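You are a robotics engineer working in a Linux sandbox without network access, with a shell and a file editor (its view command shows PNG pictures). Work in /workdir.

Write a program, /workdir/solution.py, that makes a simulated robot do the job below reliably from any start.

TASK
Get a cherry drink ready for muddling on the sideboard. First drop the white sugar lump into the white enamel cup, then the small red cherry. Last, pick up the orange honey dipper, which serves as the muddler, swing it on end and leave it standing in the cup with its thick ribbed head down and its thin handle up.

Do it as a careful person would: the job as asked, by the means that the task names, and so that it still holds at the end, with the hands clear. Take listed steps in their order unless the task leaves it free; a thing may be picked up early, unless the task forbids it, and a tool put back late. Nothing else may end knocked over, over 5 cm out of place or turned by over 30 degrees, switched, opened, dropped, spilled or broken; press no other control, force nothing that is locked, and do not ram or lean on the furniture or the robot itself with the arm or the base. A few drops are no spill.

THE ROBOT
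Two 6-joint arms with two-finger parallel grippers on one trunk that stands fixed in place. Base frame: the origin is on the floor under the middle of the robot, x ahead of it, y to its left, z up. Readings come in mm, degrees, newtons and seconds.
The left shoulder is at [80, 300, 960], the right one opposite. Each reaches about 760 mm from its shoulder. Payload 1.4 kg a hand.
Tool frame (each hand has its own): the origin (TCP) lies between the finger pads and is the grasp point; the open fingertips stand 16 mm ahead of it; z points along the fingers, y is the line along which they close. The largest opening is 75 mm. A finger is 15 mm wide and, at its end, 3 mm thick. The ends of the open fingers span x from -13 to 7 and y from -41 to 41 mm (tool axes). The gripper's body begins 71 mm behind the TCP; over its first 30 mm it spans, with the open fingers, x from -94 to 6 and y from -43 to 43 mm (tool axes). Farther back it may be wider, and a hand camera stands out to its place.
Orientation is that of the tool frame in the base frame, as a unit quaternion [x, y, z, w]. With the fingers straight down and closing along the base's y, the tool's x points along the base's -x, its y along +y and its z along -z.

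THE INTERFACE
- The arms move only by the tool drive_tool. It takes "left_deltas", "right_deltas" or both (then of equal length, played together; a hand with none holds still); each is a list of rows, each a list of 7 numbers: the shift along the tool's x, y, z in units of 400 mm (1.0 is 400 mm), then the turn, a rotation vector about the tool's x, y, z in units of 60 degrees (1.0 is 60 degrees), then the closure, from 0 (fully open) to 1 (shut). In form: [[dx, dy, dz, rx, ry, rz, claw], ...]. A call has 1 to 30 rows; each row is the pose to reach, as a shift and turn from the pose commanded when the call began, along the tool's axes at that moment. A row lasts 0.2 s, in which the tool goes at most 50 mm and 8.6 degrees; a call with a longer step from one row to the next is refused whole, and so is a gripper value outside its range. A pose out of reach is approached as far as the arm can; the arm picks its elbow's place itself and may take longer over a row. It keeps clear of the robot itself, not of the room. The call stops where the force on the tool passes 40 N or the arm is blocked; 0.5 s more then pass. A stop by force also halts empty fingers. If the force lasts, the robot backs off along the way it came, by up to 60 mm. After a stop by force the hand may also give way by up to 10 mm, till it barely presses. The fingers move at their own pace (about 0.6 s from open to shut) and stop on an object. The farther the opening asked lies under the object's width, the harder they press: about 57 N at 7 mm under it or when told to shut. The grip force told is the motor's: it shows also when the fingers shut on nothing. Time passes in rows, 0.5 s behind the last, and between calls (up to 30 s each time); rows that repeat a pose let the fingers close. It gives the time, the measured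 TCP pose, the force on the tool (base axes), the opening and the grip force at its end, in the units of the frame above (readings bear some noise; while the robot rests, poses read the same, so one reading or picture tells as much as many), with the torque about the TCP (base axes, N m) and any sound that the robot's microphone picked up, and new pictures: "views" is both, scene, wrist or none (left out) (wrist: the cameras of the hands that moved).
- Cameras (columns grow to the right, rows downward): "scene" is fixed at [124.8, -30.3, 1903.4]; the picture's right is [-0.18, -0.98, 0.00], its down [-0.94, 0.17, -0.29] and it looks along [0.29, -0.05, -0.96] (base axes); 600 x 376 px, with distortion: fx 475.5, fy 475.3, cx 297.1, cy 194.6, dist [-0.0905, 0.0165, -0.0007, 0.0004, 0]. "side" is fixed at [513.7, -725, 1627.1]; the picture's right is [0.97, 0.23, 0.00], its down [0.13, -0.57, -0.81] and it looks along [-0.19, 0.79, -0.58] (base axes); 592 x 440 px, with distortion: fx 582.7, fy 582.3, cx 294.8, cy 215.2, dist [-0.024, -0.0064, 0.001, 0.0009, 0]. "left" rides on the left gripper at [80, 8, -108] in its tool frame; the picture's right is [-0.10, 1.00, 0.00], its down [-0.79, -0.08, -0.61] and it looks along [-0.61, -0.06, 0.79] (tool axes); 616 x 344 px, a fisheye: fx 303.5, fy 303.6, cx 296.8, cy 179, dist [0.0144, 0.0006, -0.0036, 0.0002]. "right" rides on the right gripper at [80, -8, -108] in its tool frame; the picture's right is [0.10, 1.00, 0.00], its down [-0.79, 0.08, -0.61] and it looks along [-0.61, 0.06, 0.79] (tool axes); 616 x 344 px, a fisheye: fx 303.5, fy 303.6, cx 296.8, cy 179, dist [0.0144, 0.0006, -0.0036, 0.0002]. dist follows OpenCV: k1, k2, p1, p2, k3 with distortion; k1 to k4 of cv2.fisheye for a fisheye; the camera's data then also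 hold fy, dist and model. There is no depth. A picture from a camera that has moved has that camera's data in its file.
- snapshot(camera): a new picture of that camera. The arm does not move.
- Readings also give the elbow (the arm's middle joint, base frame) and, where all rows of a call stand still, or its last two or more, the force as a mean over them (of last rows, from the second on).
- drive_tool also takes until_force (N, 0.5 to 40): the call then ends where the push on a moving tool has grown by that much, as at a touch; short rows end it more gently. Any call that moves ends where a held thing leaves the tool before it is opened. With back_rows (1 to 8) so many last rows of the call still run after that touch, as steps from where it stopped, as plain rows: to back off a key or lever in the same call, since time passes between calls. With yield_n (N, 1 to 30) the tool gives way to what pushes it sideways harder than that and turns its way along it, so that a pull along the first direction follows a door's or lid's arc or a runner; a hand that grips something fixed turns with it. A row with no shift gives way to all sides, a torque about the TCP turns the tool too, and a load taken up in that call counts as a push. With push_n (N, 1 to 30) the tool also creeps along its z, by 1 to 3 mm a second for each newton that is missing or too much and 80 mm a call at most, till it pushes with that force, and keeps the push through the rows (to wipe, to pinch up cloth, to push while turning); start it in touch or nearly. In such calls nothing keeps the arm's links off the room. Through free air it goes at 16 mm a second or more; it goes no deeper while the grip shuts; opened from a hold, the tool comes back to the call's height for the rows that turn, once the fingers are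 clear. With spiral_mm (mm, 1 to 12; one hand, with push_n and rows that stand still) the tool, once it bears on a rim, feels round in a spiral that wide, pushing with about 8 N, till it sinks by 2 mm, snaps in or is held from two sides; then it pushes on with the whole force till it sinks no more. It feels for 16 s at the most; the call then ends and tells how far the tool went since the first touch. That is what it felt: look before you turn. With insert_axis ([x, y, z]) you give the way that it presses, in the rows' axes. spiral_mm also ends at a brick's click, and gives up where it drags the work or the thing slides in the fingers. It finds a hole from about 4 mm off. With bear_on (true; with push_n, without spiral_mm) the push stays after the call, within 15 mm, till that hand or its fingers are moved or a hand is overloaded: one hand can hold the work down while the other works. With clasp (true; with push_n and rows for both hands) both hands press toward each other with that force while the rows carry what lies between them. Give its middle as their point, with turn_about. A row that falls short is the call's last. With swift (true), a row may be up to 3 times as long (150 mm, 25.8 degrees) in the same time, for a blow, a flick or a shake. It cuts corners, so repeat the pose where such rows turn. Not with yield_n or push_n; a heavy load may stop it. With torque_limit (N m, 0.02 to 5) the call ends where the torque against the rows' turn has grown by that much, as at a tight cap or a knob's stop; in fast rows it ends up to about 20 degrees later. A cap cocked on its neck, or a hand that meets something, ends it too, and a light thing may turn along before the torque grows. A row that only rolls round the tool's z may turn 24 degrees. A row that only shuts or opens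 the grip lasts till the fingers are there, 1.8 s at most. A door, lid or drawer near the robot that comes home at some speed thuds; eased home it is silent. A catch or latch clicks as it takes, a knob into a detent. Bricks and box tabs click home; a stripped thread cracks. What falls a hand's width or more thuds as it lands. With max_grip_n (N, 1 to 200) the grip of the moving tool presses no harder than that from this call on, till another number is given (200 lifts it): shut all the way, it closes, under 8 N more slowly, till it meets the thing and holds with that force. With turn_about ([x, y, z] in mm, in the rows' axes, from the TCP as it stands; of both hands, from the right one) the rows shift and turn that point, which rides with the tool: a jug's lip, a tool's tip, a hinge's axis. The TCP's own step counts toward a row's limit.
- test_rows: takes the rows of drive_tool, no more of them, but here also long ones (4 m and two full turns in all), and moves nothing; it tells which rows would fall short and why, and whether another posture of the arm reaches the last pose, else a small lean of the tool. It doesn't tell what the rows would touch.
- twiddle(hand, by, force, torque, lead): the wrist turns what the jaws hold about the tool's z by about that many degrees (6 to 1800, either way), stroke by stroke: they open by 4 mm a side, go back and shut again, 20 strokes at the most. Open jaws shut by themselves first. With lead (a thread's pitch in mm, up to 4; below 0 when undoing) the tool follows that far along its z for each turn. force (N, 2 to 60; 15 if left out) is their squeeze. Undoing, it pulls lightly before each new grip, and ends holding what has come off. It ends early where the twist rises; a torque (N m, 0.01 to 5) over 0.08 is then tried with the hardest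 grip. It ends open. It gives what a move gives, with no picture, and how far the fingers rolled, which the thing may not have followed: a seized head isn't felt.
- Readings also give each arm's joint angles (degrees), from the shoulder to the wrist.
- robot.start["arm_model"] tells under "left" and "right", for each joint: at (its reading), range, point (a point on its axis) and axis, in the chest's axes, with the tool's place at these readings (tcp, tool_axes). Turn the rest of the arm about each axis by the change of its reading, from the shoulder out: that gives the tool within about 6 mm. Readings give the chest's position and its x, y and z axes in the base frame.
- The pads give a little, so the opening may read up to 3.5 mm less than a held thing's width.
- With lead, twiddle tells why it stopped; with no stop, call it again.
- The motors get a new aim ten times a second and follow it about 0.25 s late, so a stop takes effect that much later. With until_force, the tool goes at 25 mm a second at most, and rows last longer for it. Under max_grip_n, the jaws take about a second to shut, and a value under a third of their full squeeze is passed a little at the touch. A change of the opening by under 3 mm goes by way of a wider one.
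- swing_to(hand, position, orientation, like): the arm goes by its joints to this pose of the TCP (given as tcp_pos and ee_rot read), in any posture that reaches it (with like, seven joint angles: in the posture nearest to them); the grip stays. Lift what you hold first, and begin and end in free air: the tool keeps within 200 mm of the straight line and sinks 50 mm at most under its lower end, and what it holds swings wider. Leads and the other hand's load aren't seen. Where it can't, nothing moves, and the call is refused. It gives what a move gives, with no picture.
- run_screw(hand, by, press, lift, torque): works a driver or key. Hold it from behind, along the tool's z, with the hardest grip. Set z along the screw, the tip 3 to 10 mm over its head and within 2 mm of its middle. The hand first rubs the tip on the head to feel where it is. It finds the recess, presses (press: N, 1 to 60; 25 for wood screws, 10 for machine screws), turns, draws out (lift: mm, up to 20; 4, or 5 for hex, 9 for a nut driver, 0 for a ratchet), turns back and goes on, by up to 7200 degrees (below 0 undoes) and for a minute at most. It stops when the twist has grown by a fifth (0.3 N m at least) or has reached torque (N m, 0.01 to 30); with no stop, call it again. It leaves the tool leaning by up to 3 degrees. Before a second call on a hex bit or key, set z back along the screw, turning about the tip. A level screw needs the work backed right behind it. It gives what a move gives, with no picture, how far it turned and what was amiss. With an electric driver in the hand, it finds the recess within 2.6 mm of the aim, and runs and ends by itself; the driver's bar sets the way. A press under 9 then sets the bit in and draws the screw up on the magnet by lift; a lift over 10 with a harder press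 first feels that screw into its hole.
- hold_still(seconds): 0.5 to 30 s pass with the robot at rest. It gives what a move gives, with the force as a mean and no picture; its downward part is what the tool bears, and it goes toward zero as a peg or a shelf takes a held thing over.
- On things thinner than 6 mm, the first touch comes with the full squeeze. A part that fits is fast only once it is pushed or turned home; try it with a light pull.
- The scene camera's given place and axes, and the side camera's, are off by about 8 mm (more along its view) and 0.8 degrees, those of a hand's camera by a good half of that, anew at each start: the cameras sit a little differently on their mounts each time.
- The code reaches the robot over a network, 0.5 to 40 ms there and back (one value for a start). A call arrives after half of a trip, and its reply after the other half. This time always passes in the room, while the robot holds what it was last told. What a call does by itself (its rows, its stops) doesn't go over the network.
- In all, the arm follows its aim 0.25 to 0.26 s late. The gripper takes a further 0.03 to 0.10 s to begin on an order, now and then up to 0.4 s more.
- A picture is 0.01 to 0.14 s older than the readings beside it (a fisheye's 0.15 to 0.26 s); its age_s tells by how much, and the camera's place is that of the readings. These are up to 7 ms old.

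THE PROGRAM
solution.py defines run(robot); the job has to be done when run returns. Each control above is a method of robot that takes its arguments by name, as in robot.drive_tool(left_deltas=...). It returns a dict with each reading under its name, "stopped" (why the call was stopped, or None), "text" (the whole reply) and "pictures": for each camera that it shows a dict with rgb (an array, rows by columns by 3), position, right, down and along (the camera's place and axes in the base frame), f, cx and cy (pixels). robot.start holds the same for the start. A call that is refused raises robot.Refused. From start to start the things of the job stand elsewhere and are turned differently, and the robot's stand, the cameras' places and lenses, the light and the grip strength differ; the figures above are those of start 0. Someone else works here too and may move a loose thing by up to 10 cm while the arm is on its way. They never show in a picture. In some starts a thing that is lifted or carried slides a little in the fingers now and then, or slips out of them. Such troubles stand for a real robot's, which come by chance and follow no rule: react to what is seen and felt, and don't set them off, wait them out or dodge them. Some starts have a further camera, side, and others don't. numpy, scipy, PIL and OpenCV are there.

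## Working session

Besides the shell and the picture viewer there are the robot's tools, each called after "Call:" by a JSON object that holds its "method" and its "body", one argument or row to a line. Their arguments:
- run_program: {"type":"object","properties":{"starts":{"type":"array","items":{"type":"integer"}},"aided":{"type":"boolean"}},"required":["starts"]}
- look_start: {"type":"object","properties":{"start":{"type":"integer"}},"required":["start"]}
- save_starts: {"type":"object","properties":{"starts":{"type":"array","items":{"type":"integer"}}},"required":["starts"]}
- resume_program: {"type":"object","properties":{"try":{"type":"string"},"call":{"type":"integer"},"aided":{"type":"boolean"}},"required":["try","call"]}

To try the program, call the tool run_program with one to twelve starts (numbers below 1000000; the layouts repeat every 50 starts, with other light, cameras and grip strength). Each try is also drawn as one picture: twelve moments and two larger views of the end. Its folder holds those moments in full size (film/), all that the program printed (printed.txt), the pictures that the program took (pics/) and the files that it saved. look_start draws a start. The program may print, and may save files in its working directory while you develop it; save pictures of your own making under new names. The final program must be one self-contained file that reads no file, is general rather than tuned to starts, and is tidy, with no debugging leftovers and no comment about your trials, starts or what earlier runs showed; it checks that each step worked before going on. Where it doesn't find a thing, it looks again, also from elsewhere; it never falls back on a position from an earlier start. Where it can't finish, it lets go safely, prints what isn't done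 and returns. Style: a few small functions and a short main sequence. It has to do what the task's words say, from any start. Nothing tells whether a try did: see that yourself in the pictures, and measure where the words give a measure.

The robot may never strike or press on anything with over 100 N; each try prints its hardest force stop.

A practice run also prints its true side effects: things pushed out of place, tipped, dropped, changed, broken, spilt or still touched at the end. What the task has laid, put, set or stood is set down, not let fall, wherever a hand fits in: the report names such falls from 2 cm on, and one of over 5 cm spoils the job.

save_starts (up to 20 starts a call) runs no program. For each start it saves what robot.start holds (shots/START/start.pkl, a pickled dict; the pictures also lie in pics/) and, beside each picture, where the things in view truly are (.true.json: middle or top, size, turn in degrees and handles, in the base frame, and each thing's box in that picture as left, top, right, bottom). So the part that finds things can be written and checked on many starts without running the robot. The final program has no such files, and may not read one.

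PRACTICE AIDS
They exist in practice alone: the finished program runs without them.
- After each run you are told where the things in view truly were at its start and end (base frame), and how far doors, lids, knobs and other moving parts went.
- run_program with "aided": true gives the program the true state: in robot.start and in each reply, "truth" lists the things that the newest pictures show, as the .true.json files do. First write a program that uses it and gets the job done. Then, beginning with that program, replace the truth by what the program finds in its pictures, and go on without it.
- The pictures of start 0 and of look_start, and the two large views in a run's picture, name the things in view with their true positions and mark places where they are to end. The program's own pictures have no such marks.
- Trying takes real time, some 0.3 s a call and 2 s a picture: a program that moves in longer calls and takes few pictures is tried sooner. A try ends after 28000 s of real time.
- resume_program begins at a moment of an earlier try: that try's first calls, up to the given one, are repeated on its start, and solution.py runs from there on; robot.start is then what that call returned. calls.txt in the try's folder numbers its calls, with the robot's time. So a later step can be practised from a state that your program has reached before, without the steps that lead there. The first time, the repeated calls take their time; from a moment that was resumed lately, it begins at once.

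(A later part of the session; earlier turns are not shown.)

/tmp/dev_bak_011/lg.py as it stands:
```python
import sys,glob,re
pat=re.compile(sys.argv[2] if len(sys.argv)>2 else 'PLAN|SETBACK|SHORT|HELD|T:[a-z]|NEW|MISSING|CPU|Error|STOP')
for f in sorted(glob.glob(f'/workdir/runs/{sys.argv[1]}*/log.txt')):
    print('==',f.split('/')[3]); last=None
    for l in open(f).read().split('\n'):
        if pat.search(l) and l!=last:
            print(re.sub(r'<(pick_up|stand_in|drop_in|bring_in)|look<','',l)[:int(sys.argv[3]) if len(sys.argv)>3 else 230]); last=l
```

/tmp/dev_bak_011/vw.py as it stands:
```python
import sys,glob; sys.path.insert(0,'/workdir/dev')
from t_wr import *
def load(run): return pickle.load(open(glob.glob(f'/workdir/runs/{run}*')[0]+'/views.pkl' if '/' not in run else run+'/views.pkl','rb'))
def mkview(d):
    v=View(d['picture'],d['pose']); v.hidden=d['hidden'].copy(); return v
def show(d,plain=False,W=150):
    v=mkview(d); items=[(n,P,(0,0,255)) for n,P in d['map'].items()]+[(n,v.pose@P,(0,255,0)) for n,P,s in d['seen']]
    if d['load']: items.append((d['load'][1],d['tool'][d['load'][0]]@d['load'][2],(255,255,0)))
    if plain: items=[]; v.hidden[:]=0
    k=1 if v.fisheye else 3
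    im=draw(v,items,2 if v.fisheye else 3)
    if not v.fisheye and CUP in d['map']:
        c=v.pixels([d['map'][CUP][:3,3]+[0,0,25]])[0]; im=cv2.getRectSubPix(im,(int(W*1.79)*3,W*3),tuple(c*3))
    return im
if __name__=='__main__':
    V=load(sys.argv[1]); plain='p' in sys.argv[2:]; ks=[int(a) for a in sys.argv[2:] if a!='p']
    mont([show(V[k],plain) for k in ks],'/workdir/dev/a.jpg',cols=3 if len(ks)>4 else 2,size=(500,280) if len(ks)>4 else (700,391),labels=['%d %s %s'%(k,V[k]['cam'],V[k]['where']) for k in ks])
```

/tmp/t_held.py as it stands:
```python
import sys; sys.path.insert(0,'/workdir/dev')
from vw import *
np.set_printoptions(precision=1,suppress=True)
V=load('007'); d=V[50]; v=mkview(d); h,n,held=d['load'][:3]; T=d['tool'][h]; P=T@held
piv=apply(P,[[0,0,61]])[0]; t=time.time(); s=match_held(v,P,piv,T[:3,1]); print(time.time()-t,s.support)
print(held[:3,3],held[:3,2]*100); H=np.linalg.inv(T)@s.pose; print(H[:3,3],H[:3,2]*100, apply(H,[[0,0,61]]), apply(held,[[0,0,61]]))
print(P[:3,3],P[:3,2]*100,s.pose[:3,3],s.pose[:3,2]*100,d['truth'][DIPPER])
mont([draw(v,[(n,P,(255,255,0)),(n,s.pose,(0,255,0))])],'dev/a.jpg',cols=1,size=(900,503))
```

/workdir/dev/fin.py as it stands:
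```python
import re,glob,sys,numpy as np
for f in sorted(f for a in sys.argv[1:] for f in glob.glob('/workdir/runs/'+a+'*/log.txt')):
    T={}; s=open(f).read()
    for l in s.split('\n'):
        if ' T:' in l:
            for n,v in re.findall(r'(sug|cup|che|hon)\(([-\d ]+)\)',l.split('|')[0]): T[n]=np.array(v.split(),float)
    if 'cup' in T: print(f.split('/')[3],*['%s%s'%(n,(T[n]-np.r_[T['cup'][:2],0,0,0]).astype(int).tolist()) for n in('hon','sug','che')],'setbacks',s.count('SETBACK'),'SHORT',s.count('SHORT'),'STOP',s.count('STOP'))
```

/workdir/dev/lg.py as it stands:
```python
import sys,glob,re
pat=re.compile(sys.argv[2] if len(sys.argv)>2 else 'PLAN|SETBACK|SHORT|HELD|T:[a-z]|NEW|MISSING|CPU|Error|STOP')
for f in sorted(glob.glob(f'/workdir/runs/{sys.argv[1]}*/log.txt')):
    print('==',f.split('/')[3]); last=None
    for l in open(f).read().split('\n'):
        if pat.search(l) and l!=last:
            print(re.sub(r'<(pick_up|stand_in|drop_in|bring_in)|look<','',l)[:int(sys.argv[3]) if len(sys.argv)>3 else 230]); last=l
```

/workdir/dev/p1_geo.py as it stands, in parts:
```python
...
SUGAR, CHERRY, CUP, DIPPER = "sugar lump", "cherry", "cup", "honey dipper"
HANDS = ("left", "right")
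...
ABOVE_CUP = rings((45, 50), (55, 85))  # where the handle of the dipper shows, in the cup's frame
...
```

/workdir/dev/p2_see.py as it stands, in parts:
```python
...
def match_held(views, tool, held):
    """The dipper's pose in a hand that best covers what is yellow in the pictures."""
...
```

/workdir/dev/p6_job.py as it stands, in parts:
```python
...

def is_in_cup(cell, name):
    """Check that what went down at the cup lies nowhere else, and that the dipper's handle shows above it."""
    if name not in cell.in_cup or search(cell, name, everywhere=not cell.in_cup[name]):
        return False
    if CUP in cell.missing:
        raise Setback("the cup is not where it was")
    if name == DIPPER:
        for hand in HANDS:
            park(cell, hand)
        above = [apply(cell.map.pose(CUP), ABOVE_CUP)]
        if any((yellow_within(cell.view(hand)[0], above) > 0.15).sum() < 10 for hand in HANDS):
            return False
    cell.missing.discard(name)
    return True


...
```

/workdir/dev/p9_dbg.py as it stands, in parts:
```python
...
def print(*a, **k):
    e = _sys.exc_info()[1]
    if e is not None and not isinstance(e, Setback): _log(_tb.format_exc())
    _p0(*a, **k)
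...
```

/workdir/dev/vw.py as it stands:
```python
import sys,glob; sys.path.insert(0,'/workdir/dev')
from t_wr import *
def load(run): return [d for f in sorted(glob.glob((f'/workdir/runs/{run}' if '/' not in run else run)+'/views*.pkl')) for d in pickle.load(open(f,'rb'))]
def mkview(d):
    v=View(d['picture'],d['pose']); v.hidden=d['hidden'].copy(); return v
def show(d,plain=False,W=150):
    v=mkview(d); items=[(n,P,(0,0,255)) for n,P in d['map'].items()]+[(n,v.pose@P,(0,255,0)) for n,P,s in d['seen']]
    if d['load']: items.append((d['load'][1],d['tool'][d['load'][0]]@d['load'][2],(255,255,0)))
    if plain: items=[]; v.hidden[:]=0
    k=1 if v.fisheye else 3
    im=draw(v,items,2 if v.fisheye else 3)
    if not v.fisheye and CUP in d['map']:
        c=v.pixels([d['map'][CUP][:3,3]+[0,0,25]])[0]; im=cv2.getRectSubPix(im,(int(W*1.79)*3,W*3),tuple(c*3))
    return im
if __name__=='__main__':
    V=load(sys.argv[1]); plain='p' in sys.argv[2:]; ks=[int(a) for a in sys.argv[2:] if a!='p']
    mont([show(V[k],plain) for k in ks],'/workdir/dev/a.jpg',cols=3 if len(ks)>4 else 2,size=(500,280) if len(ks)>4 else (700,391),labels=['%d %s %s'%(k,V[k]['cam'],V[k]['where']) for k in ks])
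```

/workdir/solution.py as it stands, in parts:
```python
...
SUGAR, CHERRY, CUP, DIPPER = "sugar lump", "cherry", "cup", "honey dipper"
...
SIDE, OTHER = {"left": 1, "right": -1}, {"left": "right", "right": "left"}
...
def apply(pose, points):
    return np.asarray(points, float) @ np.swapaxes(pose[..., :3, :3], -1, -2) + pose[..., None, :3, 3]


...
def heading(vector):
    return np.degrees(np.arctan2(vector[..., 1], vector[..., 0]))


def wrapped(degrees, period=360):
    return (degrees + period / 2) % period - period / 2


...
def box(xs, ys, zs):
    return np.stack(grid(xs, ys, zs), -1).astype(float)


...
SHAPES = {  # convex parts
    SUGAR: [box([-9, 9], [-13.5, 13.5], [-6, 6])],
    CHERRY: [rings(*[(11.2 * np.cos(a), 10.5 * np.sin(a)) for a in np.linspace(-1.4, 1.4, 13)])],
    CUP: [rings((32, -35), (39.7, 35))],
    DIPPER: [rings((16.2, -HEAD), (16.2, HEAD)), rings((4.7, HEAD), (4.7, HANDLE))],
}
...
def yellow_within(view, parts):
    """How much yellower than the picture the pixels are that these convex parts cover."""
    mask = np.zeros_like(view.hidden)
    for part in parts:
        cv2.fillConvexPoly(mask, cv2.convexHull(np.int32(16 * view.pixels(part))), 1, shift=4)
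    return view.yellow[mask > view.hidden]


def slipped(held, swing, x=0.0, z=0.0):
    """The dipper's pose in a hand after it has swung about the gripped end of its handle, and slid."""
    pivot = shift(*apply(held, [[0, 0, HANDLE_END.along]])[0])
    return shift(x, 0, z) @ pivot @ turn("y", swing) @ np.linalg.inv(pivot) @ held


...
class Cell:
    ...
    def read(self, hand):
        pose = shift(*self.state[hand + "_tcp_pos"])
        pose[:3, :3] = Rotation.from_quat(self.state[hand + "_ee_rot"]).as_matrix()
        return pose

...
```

```bash
cd /workdir && python3 dev/fin.py 030; python3 dev/lg.py 030_start105 'PLAN|SETBACK|SHORT|HELD|T:[a-z]|NEW|set_opening' 250 | sed -n '/PLAN honey/,$p' | head -42
```

```text
030_start100 hon[0, 14, 958, 105, 904] sug[-12, -1, 900, 0, 894] che[9, -13, 903, 148, 888] setbacks 0 SHORT 0 STOP 0
030_start101 hon[-13, -3, 955, 98, 903] sug[8, -11, 900, 0, 894] che[15, 14, 904, 124, 887] setbacks 0 SHORT 1 STOP 0
030_start102 hon[4, 14, 959, 73, 906] sug[-3, 13, 900, 0, 894] che[-3, -17, 905, 40, 887] setbacks 1 SHORT 1 STOP 0
030_start105 hon[-141, -133, 1172, 87, 1121] sug[-5, -7, 900, 0, 894] che[-15, -14, 915, 112, 896] setbacks 40 SHORT 0 STOP 0
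030_start106 hon[1, 16, 953, 97, 899] sug[7, -14, 900, 0, 894] che[4, -19, 917, 104, 903] setbacks 1 SHORT 1 STOP 0
030_start107 hon[-2, -9, 956, 90, 906] sug[6, -8, 900, 0, 894] che[9, 16, 905, 116, 887] setbacks 0 SHORT 0 STOP 0
030_start108 hon[6, 14, 952, 103, 898] sug[6, -14, 900, 0, 894] che[-12, 14, 904, 20, 889] setbacks 1 SHORT 1 STOP 0
030_start109 hon[16, 3, 954, 89, 903] sug[-8, -7, 900, 0, 894] che[-20, -6, 916, 33, 901] setbacks 0 SHORT 2 STOP 0
030_start112 hon[9, -10, 958, 88, 906] sug[6, -8, 900, 0, 894] che[-11, 16, 902, 135, 884] setbacks 0 SHORT 0 STOP 0
030_start113 hon[5, -8, 956, 90, 906] sug[10, -11, 900, 0, 894] che[-7, 16, 902, 134, 884] setbacks 0 SHORT 0 STOP 0
030_start114 hon[0, 9, 962, 90, 912] sug[0, 13, 903, 90, 894] che[11, -14, 905, 106, 890] setbacks 2 SHORT 1 STOP 1
030_start115 hon[10, 1, 956, 90, 906] sug[11, -9, 900, 0, 894] che[-16, 2, 902, 134, 884] setbacks 0 SHORT 1 STOP 0
PLAN honey dipper left relay 61 9.4 cost 8.1 tilt 24 bank 0 (-28 35 61 61 9 20)
#145 t142 set_opening<take_hold l n1 at (474 64 907) err (-1.4 -0.8 -0.1 0.1 0.1 0.0) lead (-1 0 -5) el63 low 0.3 F (-4 2 1) w 9.1 52.9 {'max_grip_n': 70} 
#149 view41 scene set_down T:hon(498 113 1041 11 1019)
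#153 view43 right set_down T:hon(497 113 1041 11 1019) | HELD was ang 156.0 grip(-4 -0 4) foot(-105 101 1041) | HELD fit ang 106.0 grip(4 -0 9) foot(-119 68 967) side(-0.6 -0.8) | Scup e0.3 s1.00 | Lcup e2.8 s0.97 | Rcup e3.0 s0.72
SETBACK the place for the honey dipper will not do after all
#158 view44 scene set_down T:hon(462 131 1053 44 1005)
#162 view46 right set_down T: | HELD was ang 106.0 grip(4 -0 9) foot(-159 41 990) | HELD fit ang 136.0 grip(-2 -0 2) foot(-162 93 1004) side(-0.7 -0.7) | Scup e0.5 s1.00 | Lcup e3.5 s1.00 | Rcup e2.0 s0.83
SETBACK the place for the honey dipper will not do after all
#166 view47 scene set_down T:hon(483 81 1066 25 1031)
#170 view49 right set_down T: | HELD was ang 136.0 grip(-2 -0 2) foot(-117 65 1050) | HELD fit ang 55.0 grip(1 -0 0) foot(-157 -5 966) side(-0.7 -0.7) | Scup e0.5 s1.00 | Lcup e3.7 s0.99 | Rcup e1.4 s0.78
SETBACK the place for the honey dipper will not do after all
#175 view50 scene set_down T:hon(550 192 1078 7 1056)
#179 view52 right set_down T: | HELD was ang 55.0 grip(1 -0 0) foot(-130 159 986) | HELD fit ang -5.0 grip(-1 -0 -5) foot(-204 178 1034) side(-0.7 -0.7) | Scup e0.4 s1.00 | Lcup e2.9 s0.81 | Rcup e1.2 s0.81
SETBACK the place for the honey dipper will not do after all
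#184 view53 scene set_down T:hon(565 7 1137 67 1084)
#186 view54 left set_down T:hon(565 6 1137 67 1084)
#188 view55 right set_down T: | HELD was ang -5.0 grip(-1 -0 -5) foot(-77 -20 1011) | HELD fit ang 40.0 grip(-2 -0 -2) foot(-60 -82 1038) side(-0.6 -0.8) | Scup e0.5 s0.94 | Rcup e1.8 s0.74
SETBACK the place for the honey dipper will not do after all
#193 view56 scene set_down T:hon(535 141 1079 22 1045)
#195 view57 left set_down T:hon(535 142 1080 22 1046)
#197 view58 right set_down T: | HELD was ang 40.0 grip(-2 -0 -2) foot(-130 124 982) | HELD fit ang 8.0 grip(1 -0 -6) foot(-167 160 995) side(-0.7 -0.7) | Scup e0.4 s1.00 | Rcup e1.2 s0.83
SETBACK the place for the honey dipper will not do after all
#202 view59 scene set_down T:hon(547 8 1104 54 1054)
#206 view61 right set_down T: | HELD was ang 8.0 grip(1 -0 -6) foot(-97 -10 983) | HELD fit ang -26.0 grip(6 -0 -11) foot(-111 42 994) side(-0.7 -0.7) | Scup e0.5 s1.00 | Rcup e3.8 s0.70
SETBACK the place for the honey dipper will not do after all
#210 view62 scene set_down T:hon(495 -86 1172 87 1121)
#214 view64 right set_down T: | HELD was ang -26.0 grip(6 -0 -11) foot(-140 -125 1033) | HELD fit ang -55.0 grip(10 -0 -15) foot(-151 -82 1039) side(-0.7 -0.7) | Scup e0.7 s1.00 | Rcup e0.8 s0.78
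SETBACK the place for the honey dipper will not do after all
SETBACK there is no place to set the honey dipper down
```

View /workdir/runs/030_start105/film.png

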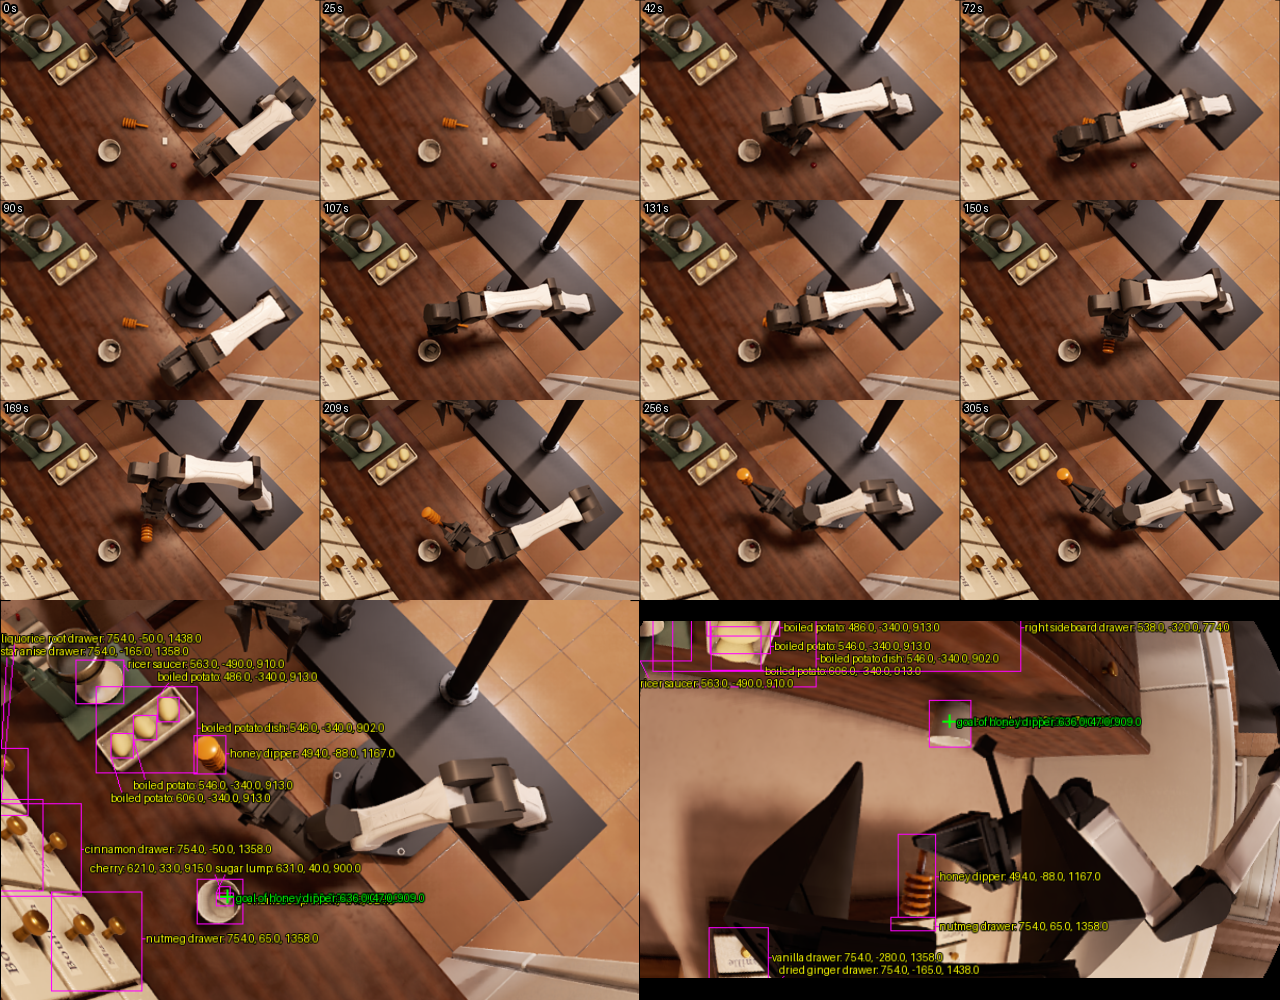

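```bash
cd /workdir && python3 dev/vw.py 030_start105 41 42 43 45 46 49
```

```text
(no output)
```

View /workdir/dev/a.jpg

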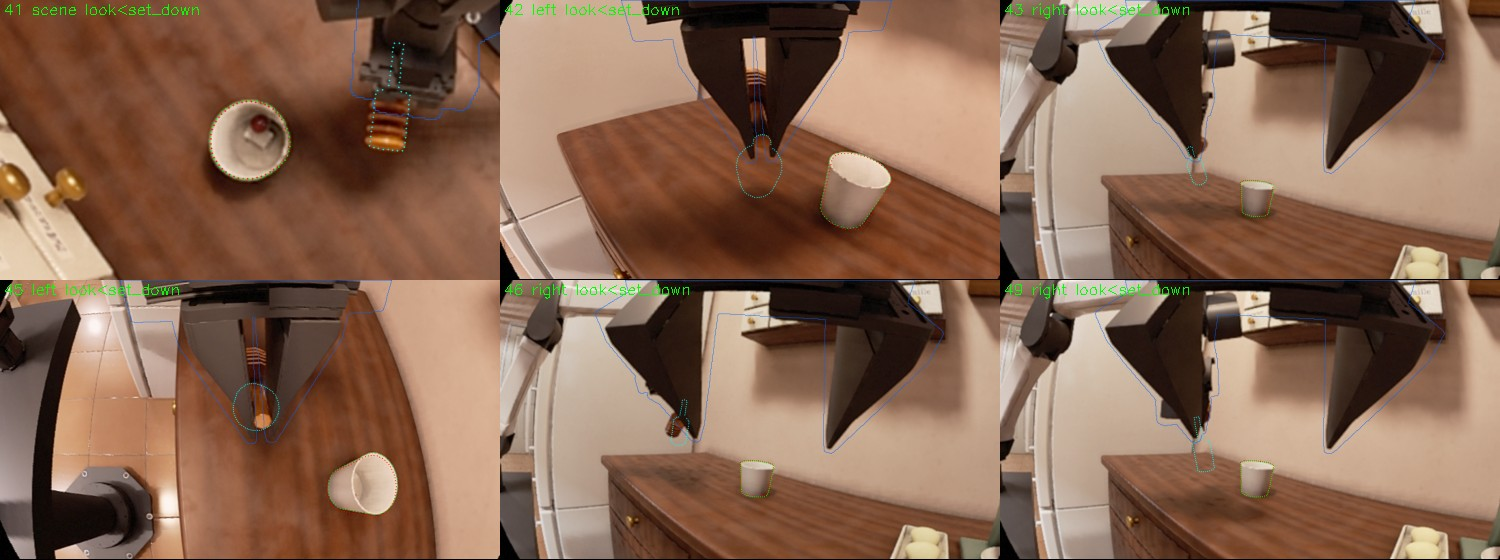

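```bash
cd /workdir && ls dev; grep -n "def true_pose" -A8 dev/t_wr.py dev/*.py | head -14; cat dev/slides.py | head -30
```

```text
a.jpg
an1.py
an2.py
an3.py
an4.py
b.jpg
bare.pkl
build.sh
col.py
e1.py
e2.py
e3.py
ed.py
ekf.pkl
events.py
fin.py
fit0.py
holds.py
lg.py
lib0.py
m0.jpg
m12.jpg
m24.jpg
m36.jpg
mock.py
mont.py
p1_geo.py
p2_see.py
p3_map.py
p4_arm.py
p5_plan.py
p6_job.py
p9_dbg.py
slides.py
summ.py
summ2.py
t_bare.py
t_cand.py
t_col.py
t_crop.py
t_cup.py
t_det.py
t_dip.py
t_dip2.py
t_dip2f.py
t_dip3.py
t_dip4.py
t_dipf.py
t_ekf.py
t_far.py
t_fp.py
t_front.py
t_held.py
t_hue.py
t_plan.py
t_plan2.py
t_reach.py
t_trk.py
t_way.py
t_wr.py
t_x.py
vw.py
why.py
x_lift.py
dev/t_det.py:6:def true_pose(t):
dev/t_det.py-7-    n=NM[t['name']]; T=shift(*t['centre'])@turn('z',t['yaw'])
dev/t_det.py-8-    return T@turn('y',90)@shift(z=HEAD-50) if n==DIPPER else T
dev/t_det.py-9-if __name__=='__main__':
dev/t_det.py-10-  t0=time.time(); stats={}
dev/t_det.py-11-  for i in range(40):
dev/t_det.py-12-    s=pickle.load(open(f'shots/{i}/start.pkl','rb'))
dev/t_det.py-13-    for c in('scene',):
dev/t_det.py-14-        p=s['pictures'][c]; v=View(p,campose(p))
import sys,glob; sys.path.insert(0,'/workdir/dev')
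from vw import *
for run in sorted(r for a in sys.argv[1:] for r in glob.glob('/workdir/runs/'+a+'*')):
    if not glob.glob(run+'/views*.pkl'): continue
    V=load(run); out=[]; last=None
    for d in V:
        if d['load'] and d['cam']==d['load'][0] and CUP in d['map'] and (d['load'][1]!=DIPPER or d['width'][d['cam']]>20):
            h,n,H=d['load']; t=d['truth'][n]; e=d['tool'][h]@H; c=e[:3,3]+(e[:3,2]*24 if n==DIPPER else 0)
            out.append((n[:3] if n!=last else '')+' %.0f/%d'%(t['centre'][2]-c[2],t['tilt'])*1); last=n
    print(run[-11:].replace('start',''),' '.join(out))
```

```bash
cd /workdir && cat dev/t_held.py | head -40; cat > /tmp/heldset.py <<'E'
import sys,glob; sys.path.insert(0,'/workdir/dev')
from vw import *
out=[]
for run in sorted(r for a in ('013','014','016','017','018','022','024','025','026','030') for r in glob.glob('/workdir/runs/'+a+'*')):
    if not glob.glob(run+'/views*.pkl'): continue
    V=load(run); 
    for k,d in enumerate(V):
        if d['load'] and d['load'][1]==DIPPER and d['cam'] in HANDS and d['width'][d['load'][0]]<15 and V[k-1]['cam'] in HANDS and V[k-1]['cam']!=d['cam'] and V[k-1]['load'] and d['n']-V[k-1]['n']==2 and d['where']==V[k-1]['where']:
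            sc=V[k-2] if V[k-2]['cam']=='scene' and V[k-1]['n']-V[k-2]['n']==2 else None
            out.append(dict(run=run.split('/')[-1].replace('start',''),k=k,views={e['cam']:e for e in (V[k-1],d)},scene=sc,d=d))
pickle.dump(out,open('/tmp/heldset.pkl','wb')); print(len(out)); print(out[0]['d']['truth'][DIPPER])
E
python3 /tmp/heldset.py
```

```text
import sys,glob; sys.path.insert(0,'/workdir/dev')
from vw import *
import t_det; exec(open('/workdir/dev/p5_plan.py').read(),t_det.__dict__)
np.set_printoptions(precision=0,suppress=True)
for r in sorted(glob.glob('/workdir/runs/013_start*')):
    V=load(r)
    for k,d in enumerate(V):
        if d['where'].endswith('check_cup<stand_in') and d['cam']==d['load'][0]:
            t=d['truth']; T=d['tool'][d['cam']]; w=V[k+1]; v=[mkview(d),mkview(w)]
            cups=[v[1].pose@P for n,P,s in w['seen'] if n==CUP]
            if not cups: continue
            cupw=d['map'][CUP][:3,3]; ray=unit(cups[0][:3,3]-v[1].pose[:3,3]); dc=cups[0][:3,3]-cupw; dc-=ray*(dc@ray)
            t0=time.time(); H,Q=match_held(v,T,d['load'][2]); true=np.array(t[DIPPER]['centre'])-t[CUP]['centre']
            ang=lambda H:np.degrees(np.arctan2(-H[2,2],-H[0,2]))
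            print(r[-6:],k,'old rel',apply(T@d['load'][2],[[0,0,24]])[0]-cupw-true,'new rel',apply(Q,[[0,0,24]])[0]-cupw-dc-true,'ray',(ray*10),'ang %.0f -> %.0f'%(ang(d['load'][2]),ang(H)),'lean %.0f'%np.degrees(np.arccos(Q[2,2])),'true',t[DIPPER]['tilt'],np.diff(t[DIPPER]['foot_top_z']),'%.1fs'%(time.time()-t0))
153
{'name': 'honey dipper', 'centre': [543.0, -6.0, 1037.0], 'size': [100.0, 28.0, 33.0], 'yaw': 39.0, 'tilt': 62, 'foot_top_z': [983.0, 1090.0]}
```

```bash
cd /workdir && sed -i 's/scene=sc,d=d))/scene=sc,d=d,was=V[k-2]["load"]))/' /tmp/heldset.py && python3 /tmp/heldset.py >/dev/null && cat > dev/t_held2.py <<'E'
import sys,glob; sys.path.insert(0,'/workdir/dev')
from vw import *
from multiprocessing import Pool
exec(open('/workdir/solution.py').read().split('# ======== development')[0])
D=[e for e in pickle.load(open('/tmp/heldset.pkl','rb')) if e['was']]
ang=lambda H:np.degrees(np.arctan2(-H[2,2],-H[0,2]))
def true_swing(e):
    d=e['d']; T=d['tool'][d['load'][0]]; t=d['truth']; off=d['map'][CUP][:3,3]-t[CUP]['centre']
    if np.linalg.norm(off)>25: off=np.zeros(3)
    c=np.array(t[DIPPER]['centre'])+off*[1,1,0]; W=e['was'][2]; best=None
    for s in range(-180,180,2):
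        P=T@slipped(W,s); a=P[:3,2]; span=np.ptp(np.vstack([apply(P,box([-16.5,16.5],[-14,14],[-26,74]))])[:,2])
        dc=apply(P,[[0,0,24]])[0]-c
        yaw=wrapped(heading(a)-t[DIPPER]['yaw'])*np.hypot(*a[:2])
        cost=np.sum((dc/[7,7,4])**2)+(yaw/8)**2+((span-np.diff(t[DIPPER]['foot_top_z'])[0])/6)**2
        if best is None or cost<best[0]: best=(cost,s)
    return best[1],best[0]
if __name__=='__main__':
    for e in D:
        d=e['d']; s,c=true_swing(e); T=d['tool'][d['load'][0]]; H=slipped(e['was'][2],s); fit=wrapped(ang(d['load'][2])-ang(H))
        vs=[mkview(e['views'][h]) for h in (d['load'][0],OTHER[d['load'][0]])]
        cov=[yellow_within(v,[apply(T@d['load'][2],p*[.94,.94,1]) for p in SHAPES[DIPPER]]) for v in vs]
        if abs(fit)>10 or abs(s)>12 or min(len(c_) for c_ in cov)<30 or min(c_.mean() for c_ in cov)<.2: print(e['run'],e['k'],d['where'][-12:],'true %d (c%.0f) fit err %.0f'%(s,c,fit),['n%d m%.2f'%(len(c),c.mean() if len(c) else 0) for c in cov])
E
python3 dev/t_held2.py 2>&1 | cut -c1-120 | head -80
```

```text
017_15 62 cup<stand_in true 0 (c1) fit err 3 ['n7760 m0.28', 'n838 m0.19']
017_15 64 cup<stand_in true 0 (c1) fit err -1 ['n7742 m0.18', 'n855 m0.24']
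018_25 72 own<stand_in true -8 (c0) fit err 0 ['n9056 m0.82', 'n95 m0.11']
018_29 62 cup<stand_in true 0 (c0) fit err -1 ['n10019 m0.11', 'n665 m0.06']
018_30 48 cup<stand_in true 0 (c0) fit err 0 ['n9437 m0.20', 'n579 m0.18']
022_26 38 own<stand_in true -4 (c2) fit err -8 ['n9810 m0.80', 'n0 m0.00']
024_19 52 ook<set_down true 42 (c8) fit err -1 ['n1572 m1.07', 'n873 m0.67']
024_19 66 up<sight_cup true -12 (c0) fit err -11 ['n9381 m0.42', 'n777 m0.37']
024_19 68 cup<stand_in true 0 (c3) fit err -4 ['n9259 m0.20', 'n550 m0.37']
025_34 52 ook<set_down true 0 (c3) fit err 10 ['n1278 m0.16', 'n616 m0.59']
025_37 73 up<sight_cup true -44 (c33) fit err -3 ['n5907 m0.72', 'n1041 m0.46']
025_38 49 own<stand_in true -2 (c5) fit err 13 ['n667 m0.84', 'n632 m0.33']
025_38 85 own<stand_in true -2 (c4) fit err 15 ['n668 m0.80', 'n663 m0.34']
025_39 46 up<sight_cup true -46 (c1) fit err 3 ['n6106 m0.62', 'n634 m0.53']
026_54 59 up<sight_cup true -30 (c4) fit err -1 ['n6603 m0.60', 'n790 m0.50']
026_54 73 up<sight_cup true -14 (c0) fit err -13 ['n8315 m0.79', 'n754 m0.50']
026_55 49 ook<set_down true 0 (c0) fit err -18 ['n595 m0.33', 'n155 m0.00']
026_76 66 up<sight_cup true 14 (c1) fit err 1 ['n10015 m0.62', 'n411 m0.58']
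026_76 68 cup<stand_in true -34 (c4) fit err -26 ['n9272 m0.64', 'n814 m0.64']
026_87 46 ook<set_down true 52 (c6) fit err 9 ['n1707 m0.68', 'n543 m0.60']
026_87 62 cup<stand_in true -2 (c0) fit err -4 ['n9968 m0.28', 'n654 m0.19']
026_88 62 up<sight_cup true -14 (c4) fit err -11 ['n8505 m0.66', 'n780 m0.62']
030_105 43 ook<set_down true -2 (c0) fit err -52 ['n2223 m0.15', 'n517 m-0.01']
030_105 46 ook<set_down true -54 (c2) fit err -24 ['n444 m0.65', 'n360 m0.04']
030_105 49 ook<set_down true -22 (c1) fit err -103 ['n6975 m0.08', 'n797 m-0.01']
030_105 52 ook<set_down true -96 (c2) fit err -156 ['n13325 m0.10', 'n459 m0.00']
030_105 55 ook<set_down true -156 (c2) fit err -111 ['n8296 m0.08', 'n747 m0.02']
030_105 58 ook<set_down true -110 (c1) fit err -142 ['n10900 m0.06', 'n455 m-0.00']
030_105 61 ook<set_down true -144 (c2) fit err -178 ['n20532 m0.06', 'n693 m-0.00']
030_105 64 ook<set_down true -176 (c15) fit err 155 ['n28516 m0.01', 'n1061 m0.01']
030_112 59 cup<stand_in true -2 (c0) fit err -4 ['n9629 m0.18', 'n620 m0.07']
030_114 57 ook<set_down true -10 (c1) fit err 0 ['n1181 m0.17', 'n264 m0.74']
030_114 70 cup<stand_in true -2 (c1) fit err -3 ['n9293 m0.37', 'n575 m0.19']
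030_115 46 ook<set_down true 8 (c1) fit err -10 ['n14972 m0.61', 'n26 m0.16']
```

```bash
cd /workdir && python3 dev/lg.py 030_start76 >/dev/null; python3 dev/lg.py 026_start76 'HELD|T:hon|lower|let_go' 330 | tail -12; python3 dev/vw.py 026_start76 65 66 67 68
```

```text
== 026_start76
#161 t175 set_opening<let_go l n1 at (528 21 955) err (-0.2 -0.2 -0.1 0.0 -0.0 -0.5) lead (0 1 9) el46 low 48.9 F (4 -3 0) w 27.6 0.1  
#205 t218 set_opening<let_go l n1 at (512 29 967) err (0.3 1.3 -0.1 -0.1 0.2 0.1) lead (1 -1 8) el39 low 60.3 F (-2 1 -2) w 31.1 0.0  
#238 view64 scene check_cup<sight_cup T:hon(500 -87 1058 52 1008)
#240 view65 right check_cup<sight_cup T:hon(500 -85 1057 52 1007)
#242 view66 left check_cup<sight_cup T: | HELD was ang 20.2 grip(-4 0 5) foot(-50 -114 1006) | HELD fit ang 7.2 grip(-3 0 3) foot(-64 -124 1020) side(-0.6 -0.8) | Scup e0.6 s0.74 | Lcup e4.2 s1.00
#247 view67 right check_cup T:hon(540 12 1039 99 987)
#249 view68 left check_cup T: | HELD was ang 7.2 grip(-3 0 3) foot(-0 -0 977) | HELD fit ang 15.2 grip(-7 0 5) foot(14 -0 982) | Lcup e2.4 s0.94
#255 t269 lower r n6 at (529 37 997) err (3.1 3.2 19.8 2.2 -2.2 -0.4) lead (-1 -0 -16) el74 low 24.3 F (2 3 5) w 9.2 36.6  
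#256 t270 relax<lower r n1 at (529 37 997) err (-0.7 -0.5 -11.0 -1.0 0.8 0.3) lead (-0 0 -5) el74 low 24.8 F (1 1 0) w 9.2 36.3  
#257 t271 set_opening<let_go r n1 at (529 37 995) err (-0.7 -0.1 -1.7 -0.1 0.3 0.2) lead (0 0 -4) el75 low 30.3 F (2 1 0) w 49.7 0.0  
```

View /workdir/dev/a.jpg

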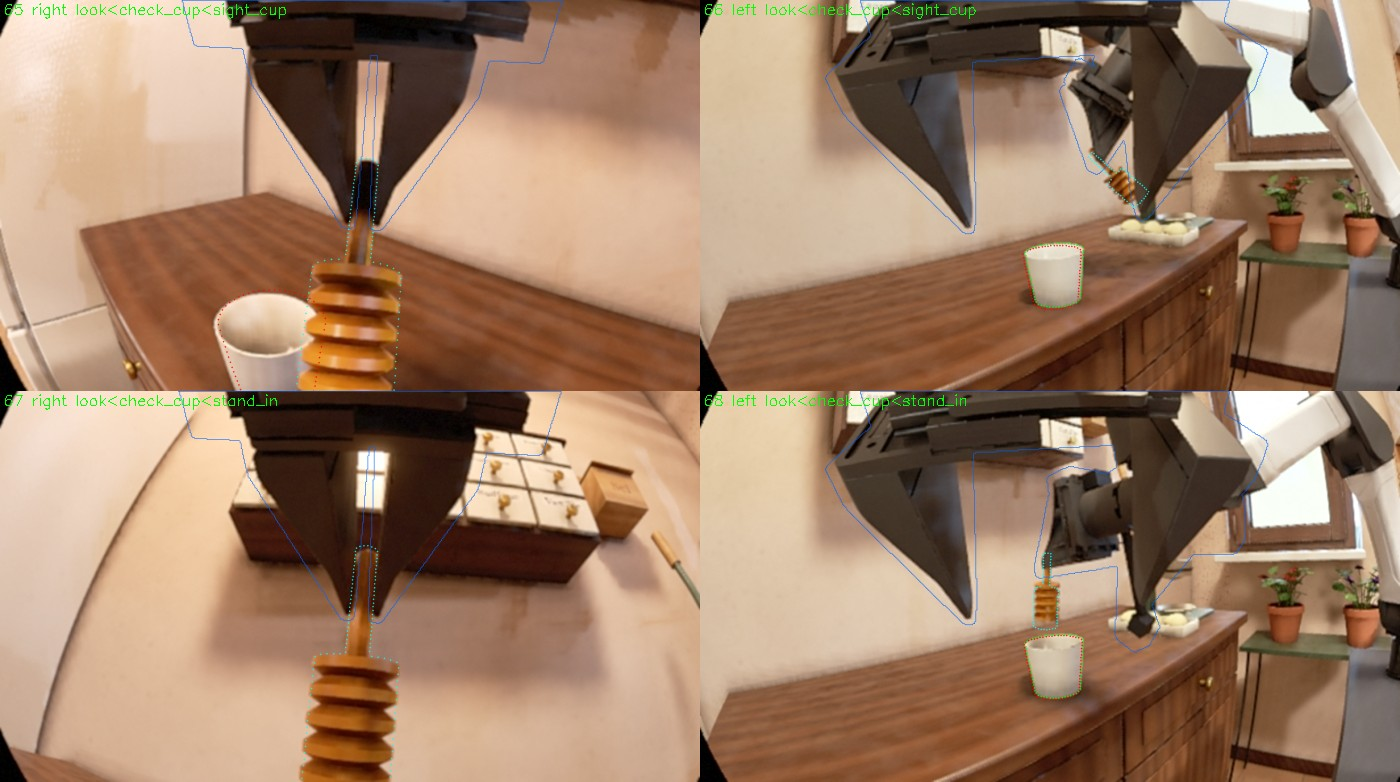

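```bash
cd /workdir && cat > /tmp/h3.py <<'E'
import sys; sys.path.insert(0,'/workdir/dev')
from t_held2 import *
rows=[]
for e in D:
    d=e['d']; T=d['tool'][d['load'][0]]; r=[]
    for h in (d['load'][0],OTHER[d['load'][0]]):
        v=mkview(e['views'][h]); parts=[apply(T@d['load'][2],p*[.94,.94,1]) for p in SHAPES[DIPPER]]; Y=v.yellow; L=v.likeness[DIPPER]; w=v.wood&(v.hidden==0)
        f=lambda img:(setattr(v,'yellow',img),yellow_within(v,parts))[1]
        a,b=f(Y-np.median(Y[w])),f(L-np.median(L[w]))
        r+=[len(a),a.mean() if len(a) else np.nan,b.mean() if len(b) else np.nan,np.median(Y[w]),np.percentile(L[w]-np.median(L[w]),85)]
    rows.append(r)
    if e['run']=='030_105' or r[1]<.2 or r[2]<.3 or r[6]<.12 or r[7]<.2: print(e['run'],e['k'],'holder n%d y%.2f L%.2f (woodY %.2f L85 %.2f) | watcher n%d y%.2f L%.2f (%.2f %.2f)'%tuple(r))
print(np.nanpercentile(rows,[5,25,50,95],axis=0).round(2))
E
python3 /tmp/h3.py 2>&1 | cut -c1-130
```

```text
017_15 64 holder n7742 y0.19 L0.85 (woodY -0.01 L85 0.68) | watcher n855 y0.19 L0.49 (0.05 0.16)
018_25 72 holder n9056 y0.76 L1.05 (woodY 0.06 L85 0.27) | watcher n95 y0.07 L-0.01 (0.04 0.23)
018_27 59 holder n9914 y0.20 L0.53 (woodY 0.06 L85 0.72) | watcher n552 y0.32 L0.42 (0.06 0.19)
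018_29 62 holder n10019 y0.10 L0.76 (woodY 0.02 L85 0.45) | watcher n665 y0.01 L0.39 (0.05 0.21)
018_30 48 holder n9437 y0.19 L0.86 (woodY 0.02 L85 0.62) | watcher n579 y0.15 L0.40 (0.03 0.17)
025_34 52 holder n1278 y0.10 L0.37 (woodY 0.06 L85 0.21) | watcher n616 y0.55 L0.78 (0.04 0.17)
025_36 57 holder n8626 y0.89 L0.94 (woodY 0.10 L85 0.43) | watcher n67 y0.19 L0.14 (0.08 0.19)
026_55 49 holder n595 y0.29 L0.66 (woodY 0.04 L85 0.17) | watcher n155 y-0.01 L-0.35 (0.01 0.18)
030_105 43 holder n2223 y0.09 L0.14 (woodY 0.06 L85 0.19) | watcher n517 y-0.04 L-0.25 (0.03 0.18)
030_105 46 holder n444 y0.58 L0.80 (woodY 0.07 L85 0.27) | watcher n360 y0.01 L-0.03 (0.03 0.18)
030_105 49 holder n6975 y0.05 L0.11 (woodY 0.04 L85 0.21) | watcher n797 y-0.03 L-0.21 (0.03 0.18)
030_105 52 holder n13325 y0.05 L0.08 (woodY 0.05 L85 0.19) | watcher n459 y-0.03 L-0.48 (0.03 0.17)
030_105 55 holder n8296 y0.07 L-0.02 (woodY 0.01 L85 0.31) | watcher n747 y-0.02 L-0.46 (0.03 0.18)
030_105 58 holder n10900 y0.04 L0.06 (woodY 0.02 L85 0.34) | watcher n455 y-0.03 L-0.47 (0.03 0.17)
030_105 61 holder n20532 y0.06 L-0.07 (woodY 0.00 L85 0.30) | watcher n693 y-0.03 L-0.42 (0.03 0.18)
030_105 64 holder n28516 y-0.00 L-0.14 (woodY 0.01 L85 0.38) | watcher n1061 y-0.02 L-0.44 (0.03 0.18)
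030_112 59 holder n9629 y0.16 L0.85 (woodY 0.02 L85 0.66) | watcher n620 y0.05 L0.43 (0.03 0.18)
030_114 57 holder n1181 y0.14 L0.45 (woodY 0.03 L85 0.23) | watcher n264 y0.72 L0.81 (0.03 0.20)
030_115 46 holder n14972 y0.53 L0.84 (woodY 0.08 L85 1.08) | watcher n26 y0.11 L-0.36 (0.05 0.14)
[[ 3.60600e+02  1.00000e-01  4.20000e-01 -1.00000e-02  1.80000e-01
   2.71400e+02  0.00000e+00 -2.30000e-01  1.00000e-02  1.50000e-01]
 [ 1.18100e+03  3.60000e-01  7.60000e-01  2.00000e-02  2.20000e-01
   5.18000e+02  2.80000e-01  4.90000e-01  3.00000e-02  1.70000e-01]
 [ 8.34800e+03  5.20000e-01  8.70000e-01  4.00000e-02  2.70000e-01
   7.00000e+02  4.30000e-01  5.80000e-01  4.00000e-02  2.00000e-01]
 [ 1.03606e+04  9.10000e-01  1.10000e+00  9.00000e-02  8.30000e-01
   1.07480e+03  7.30000e-01  8.70000e-01  7.00000e-02  2.80000e-01]]
```

```bash
cd /workdir && cat > /tmp/h4.py <<'E'
import sys; sys.path.insert(0,'/workdir/dev')
from t_held2 import *
VAR={'old':lambda Y,L,w:Y,
 'L':lambda Y,L,w:np.clip(L-np.median(L[w])-.2,-.15,.6),
 'mix':lambda Y,L,w:np.clip((Y+L)/2-np.median((Y+L)[w])/2-.12,-.1,.7)}
def job(e):
    d=e['d']; T=d['tool'][d['load'][0]]; s,c=true_swing(e); H=slipped(e['was'][2],s); out={}
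    if c>10 or (e['run']=='030_105' and e['k']>46): return None
    vs=[mkview(e['views'][h]) for h in HANDS]; base=[(v.yellow,v.likeness[DIPPER],v.wood) for v in vs]
    for name,f in VAR.items():
        for v,b in zip(vs,base): v.yellow=f(*b)
        out[name]=[wrapped(ang(match_held(vs,T,slipped(e['was'][2],p)))-ang(H)) for p in (0,40 if e['k']%2 else -40)]
    return e['run'],e['k'],d['where'][-10:],out
R=[r for r in Pool(2).map(job,D,1) if r]
for n in VAR:
    E=np.array([r[3][n] for r in R]); print(n,len(E),'median',np.median(abs(E),0),'>15',(abs(E)>15).sum(0),'>25',(abs(E)>25).sum(0))
for r in R:
    if max(abs(np.array(list(r[3].values()))).ravel())>20: print(r[:3],{k:np.round(v).astype(int).tolist() for k,v in r[3].items()})
E
time timeout 570 python3 /tmp/h4.py 2>&1 | cut -c1-130
```

```text
old 146 median [2. 4.] >15 [ 4 16] >25 [ 2 13]
L 146 median [2. 3.] >15 [ 2 11] >25 [ 0 10]
mix 146 median [2. 3.] >15 [ 3 13] >25 [ 0 11]
('025_38', 55, 'n<stand_in') {'old': [5, -26], 'L': [5, -28], 'mix': [5, -28]}
('025_38', 61, 'n<stand_in') {'old': [9, -26], 'L': [6, 4], 'mix': [6, 4]}
('025_38', 67, 'n<stand_in') {'old': [5, -29], 'L': [6, -30], 'mix': [5, -29]}
('025_38', 73, 'n<stand_in') {'old': [6, -26], 'L': [6, -28], 'mix': [6, -27]}
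('025_38', 79, 'n<stand_in') {'old': [9, -27], 'L': [7, 5], 'mix': [7, -27]}
('025_38', 85, 'n<stand_in') {'old': [15, -25], 'L': [9, -26], 'mix': [9, -26]}
('025_38', 91, 'n<stand_in') {'old': [9, -27], 'L': [5, -27], 'mix': [6, -27]}
('025_38', 97, 'n<stand_in') {'old': [8, -26], 'L': [5, 4], 'mix': [5, -26]}
('025_38', 103, 'n<stand_in') {'old': [6, -26], 'L': [7, -28], 'mix': [7, -27]}
('025_38', 109, 'n<stand_in') {'old': [7, -26], 'L': [7, -27], 'mix': [6, -27]}
('025_38', 115, 'n<stand_in') {'old': [5, -26], 'L': [5, -28], 'mix': [5, -28]}
('025_38', 121, 'n<stand_in') {'old': [-1, -27], 'L': [6, -28], 'mix': [6, -28]}
('026_55', 49, 'k<set_down') {'old': [-18, -87], 'L': [-2, -2], 'mix': [-2, -2]}
('026_76', 68, 'p<stand_in') {'old': [-26, -19], 'L': [-21, -21], 'mix': [-21, -21]}
('030_105', 43, 'k<set_down') {'old': [-52, -53], 'L': [-20, -26], 'mix': [-21, -25]}
('030_105', 46, 'k<set_down') {'old': [-24, -24], 'L': [-2, -2], 'mix': [-17, 1]}
real	1m5.503s
user	2m8.878s
sys	0m0.759s
```

```bash
cd /workdir && cat > /tmp/h5.py <<'E'
import sys; sys.path.insert(0,'/workdir/dev')
from t_held2 import *
pos,neg=[],[]
for run in sorted(r for a in ('016','018','025','026','030') for r in glob.glob('/workdir/runs/'+a+'*')):
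    for k,d in enumerate(load(run)):
        if d['cam'] in HANDS and CUP in d['map'] and (d['where'].startswith('is_in_cup') or 'search' in d['where'] and 'look_at' not in d['where']):
            t=d['truth']; inn=DIPPER in t and np.linalg.norm(np.subtract(t[DIPPER]['centre'],t[CUP]['centre'])[:2])<30
            if d['load'] or np.linalg.norm(d['map'][CUP][:2,3]-t[CUP]['centre'][:2])>25: continue
            v=mkview(d); ab=[apply(d['map'][CUP],ABOVE_CUP)]; a=(yellow_within(v,ab)>.15).sum(); L=v.likeness[DIPPER]; v.yellow=L-np.median(L[v.wood])-.2
            y=yellow_within(v,ab); (pos if inn else neg).append((a,(y>0).sum(),(y>.1).sum(),(y>.2).sum()))
print(len(pos),np.percentile(pos,[0,2,10,50],axis=0)); print(len(neg),np.percentile(neg,[50,90,98,100],axis=0))
E
python3 /tmp/h5.py
```

```text
158 [[ 53.    34.    15.     1.  ]
 [ 62.28  45.    27.7   11.82]
 [ 87.4   63.4   55.7   46.7 ]
 [135.5  105.    93.    82.  ]]
244 [[  0.     0.     0.     0.  ]
 [  0.     0.     0.     0.  ]
 [413.68 125.94 110.82  97.52]
 [591.   419.   360.   304.  ]]
```

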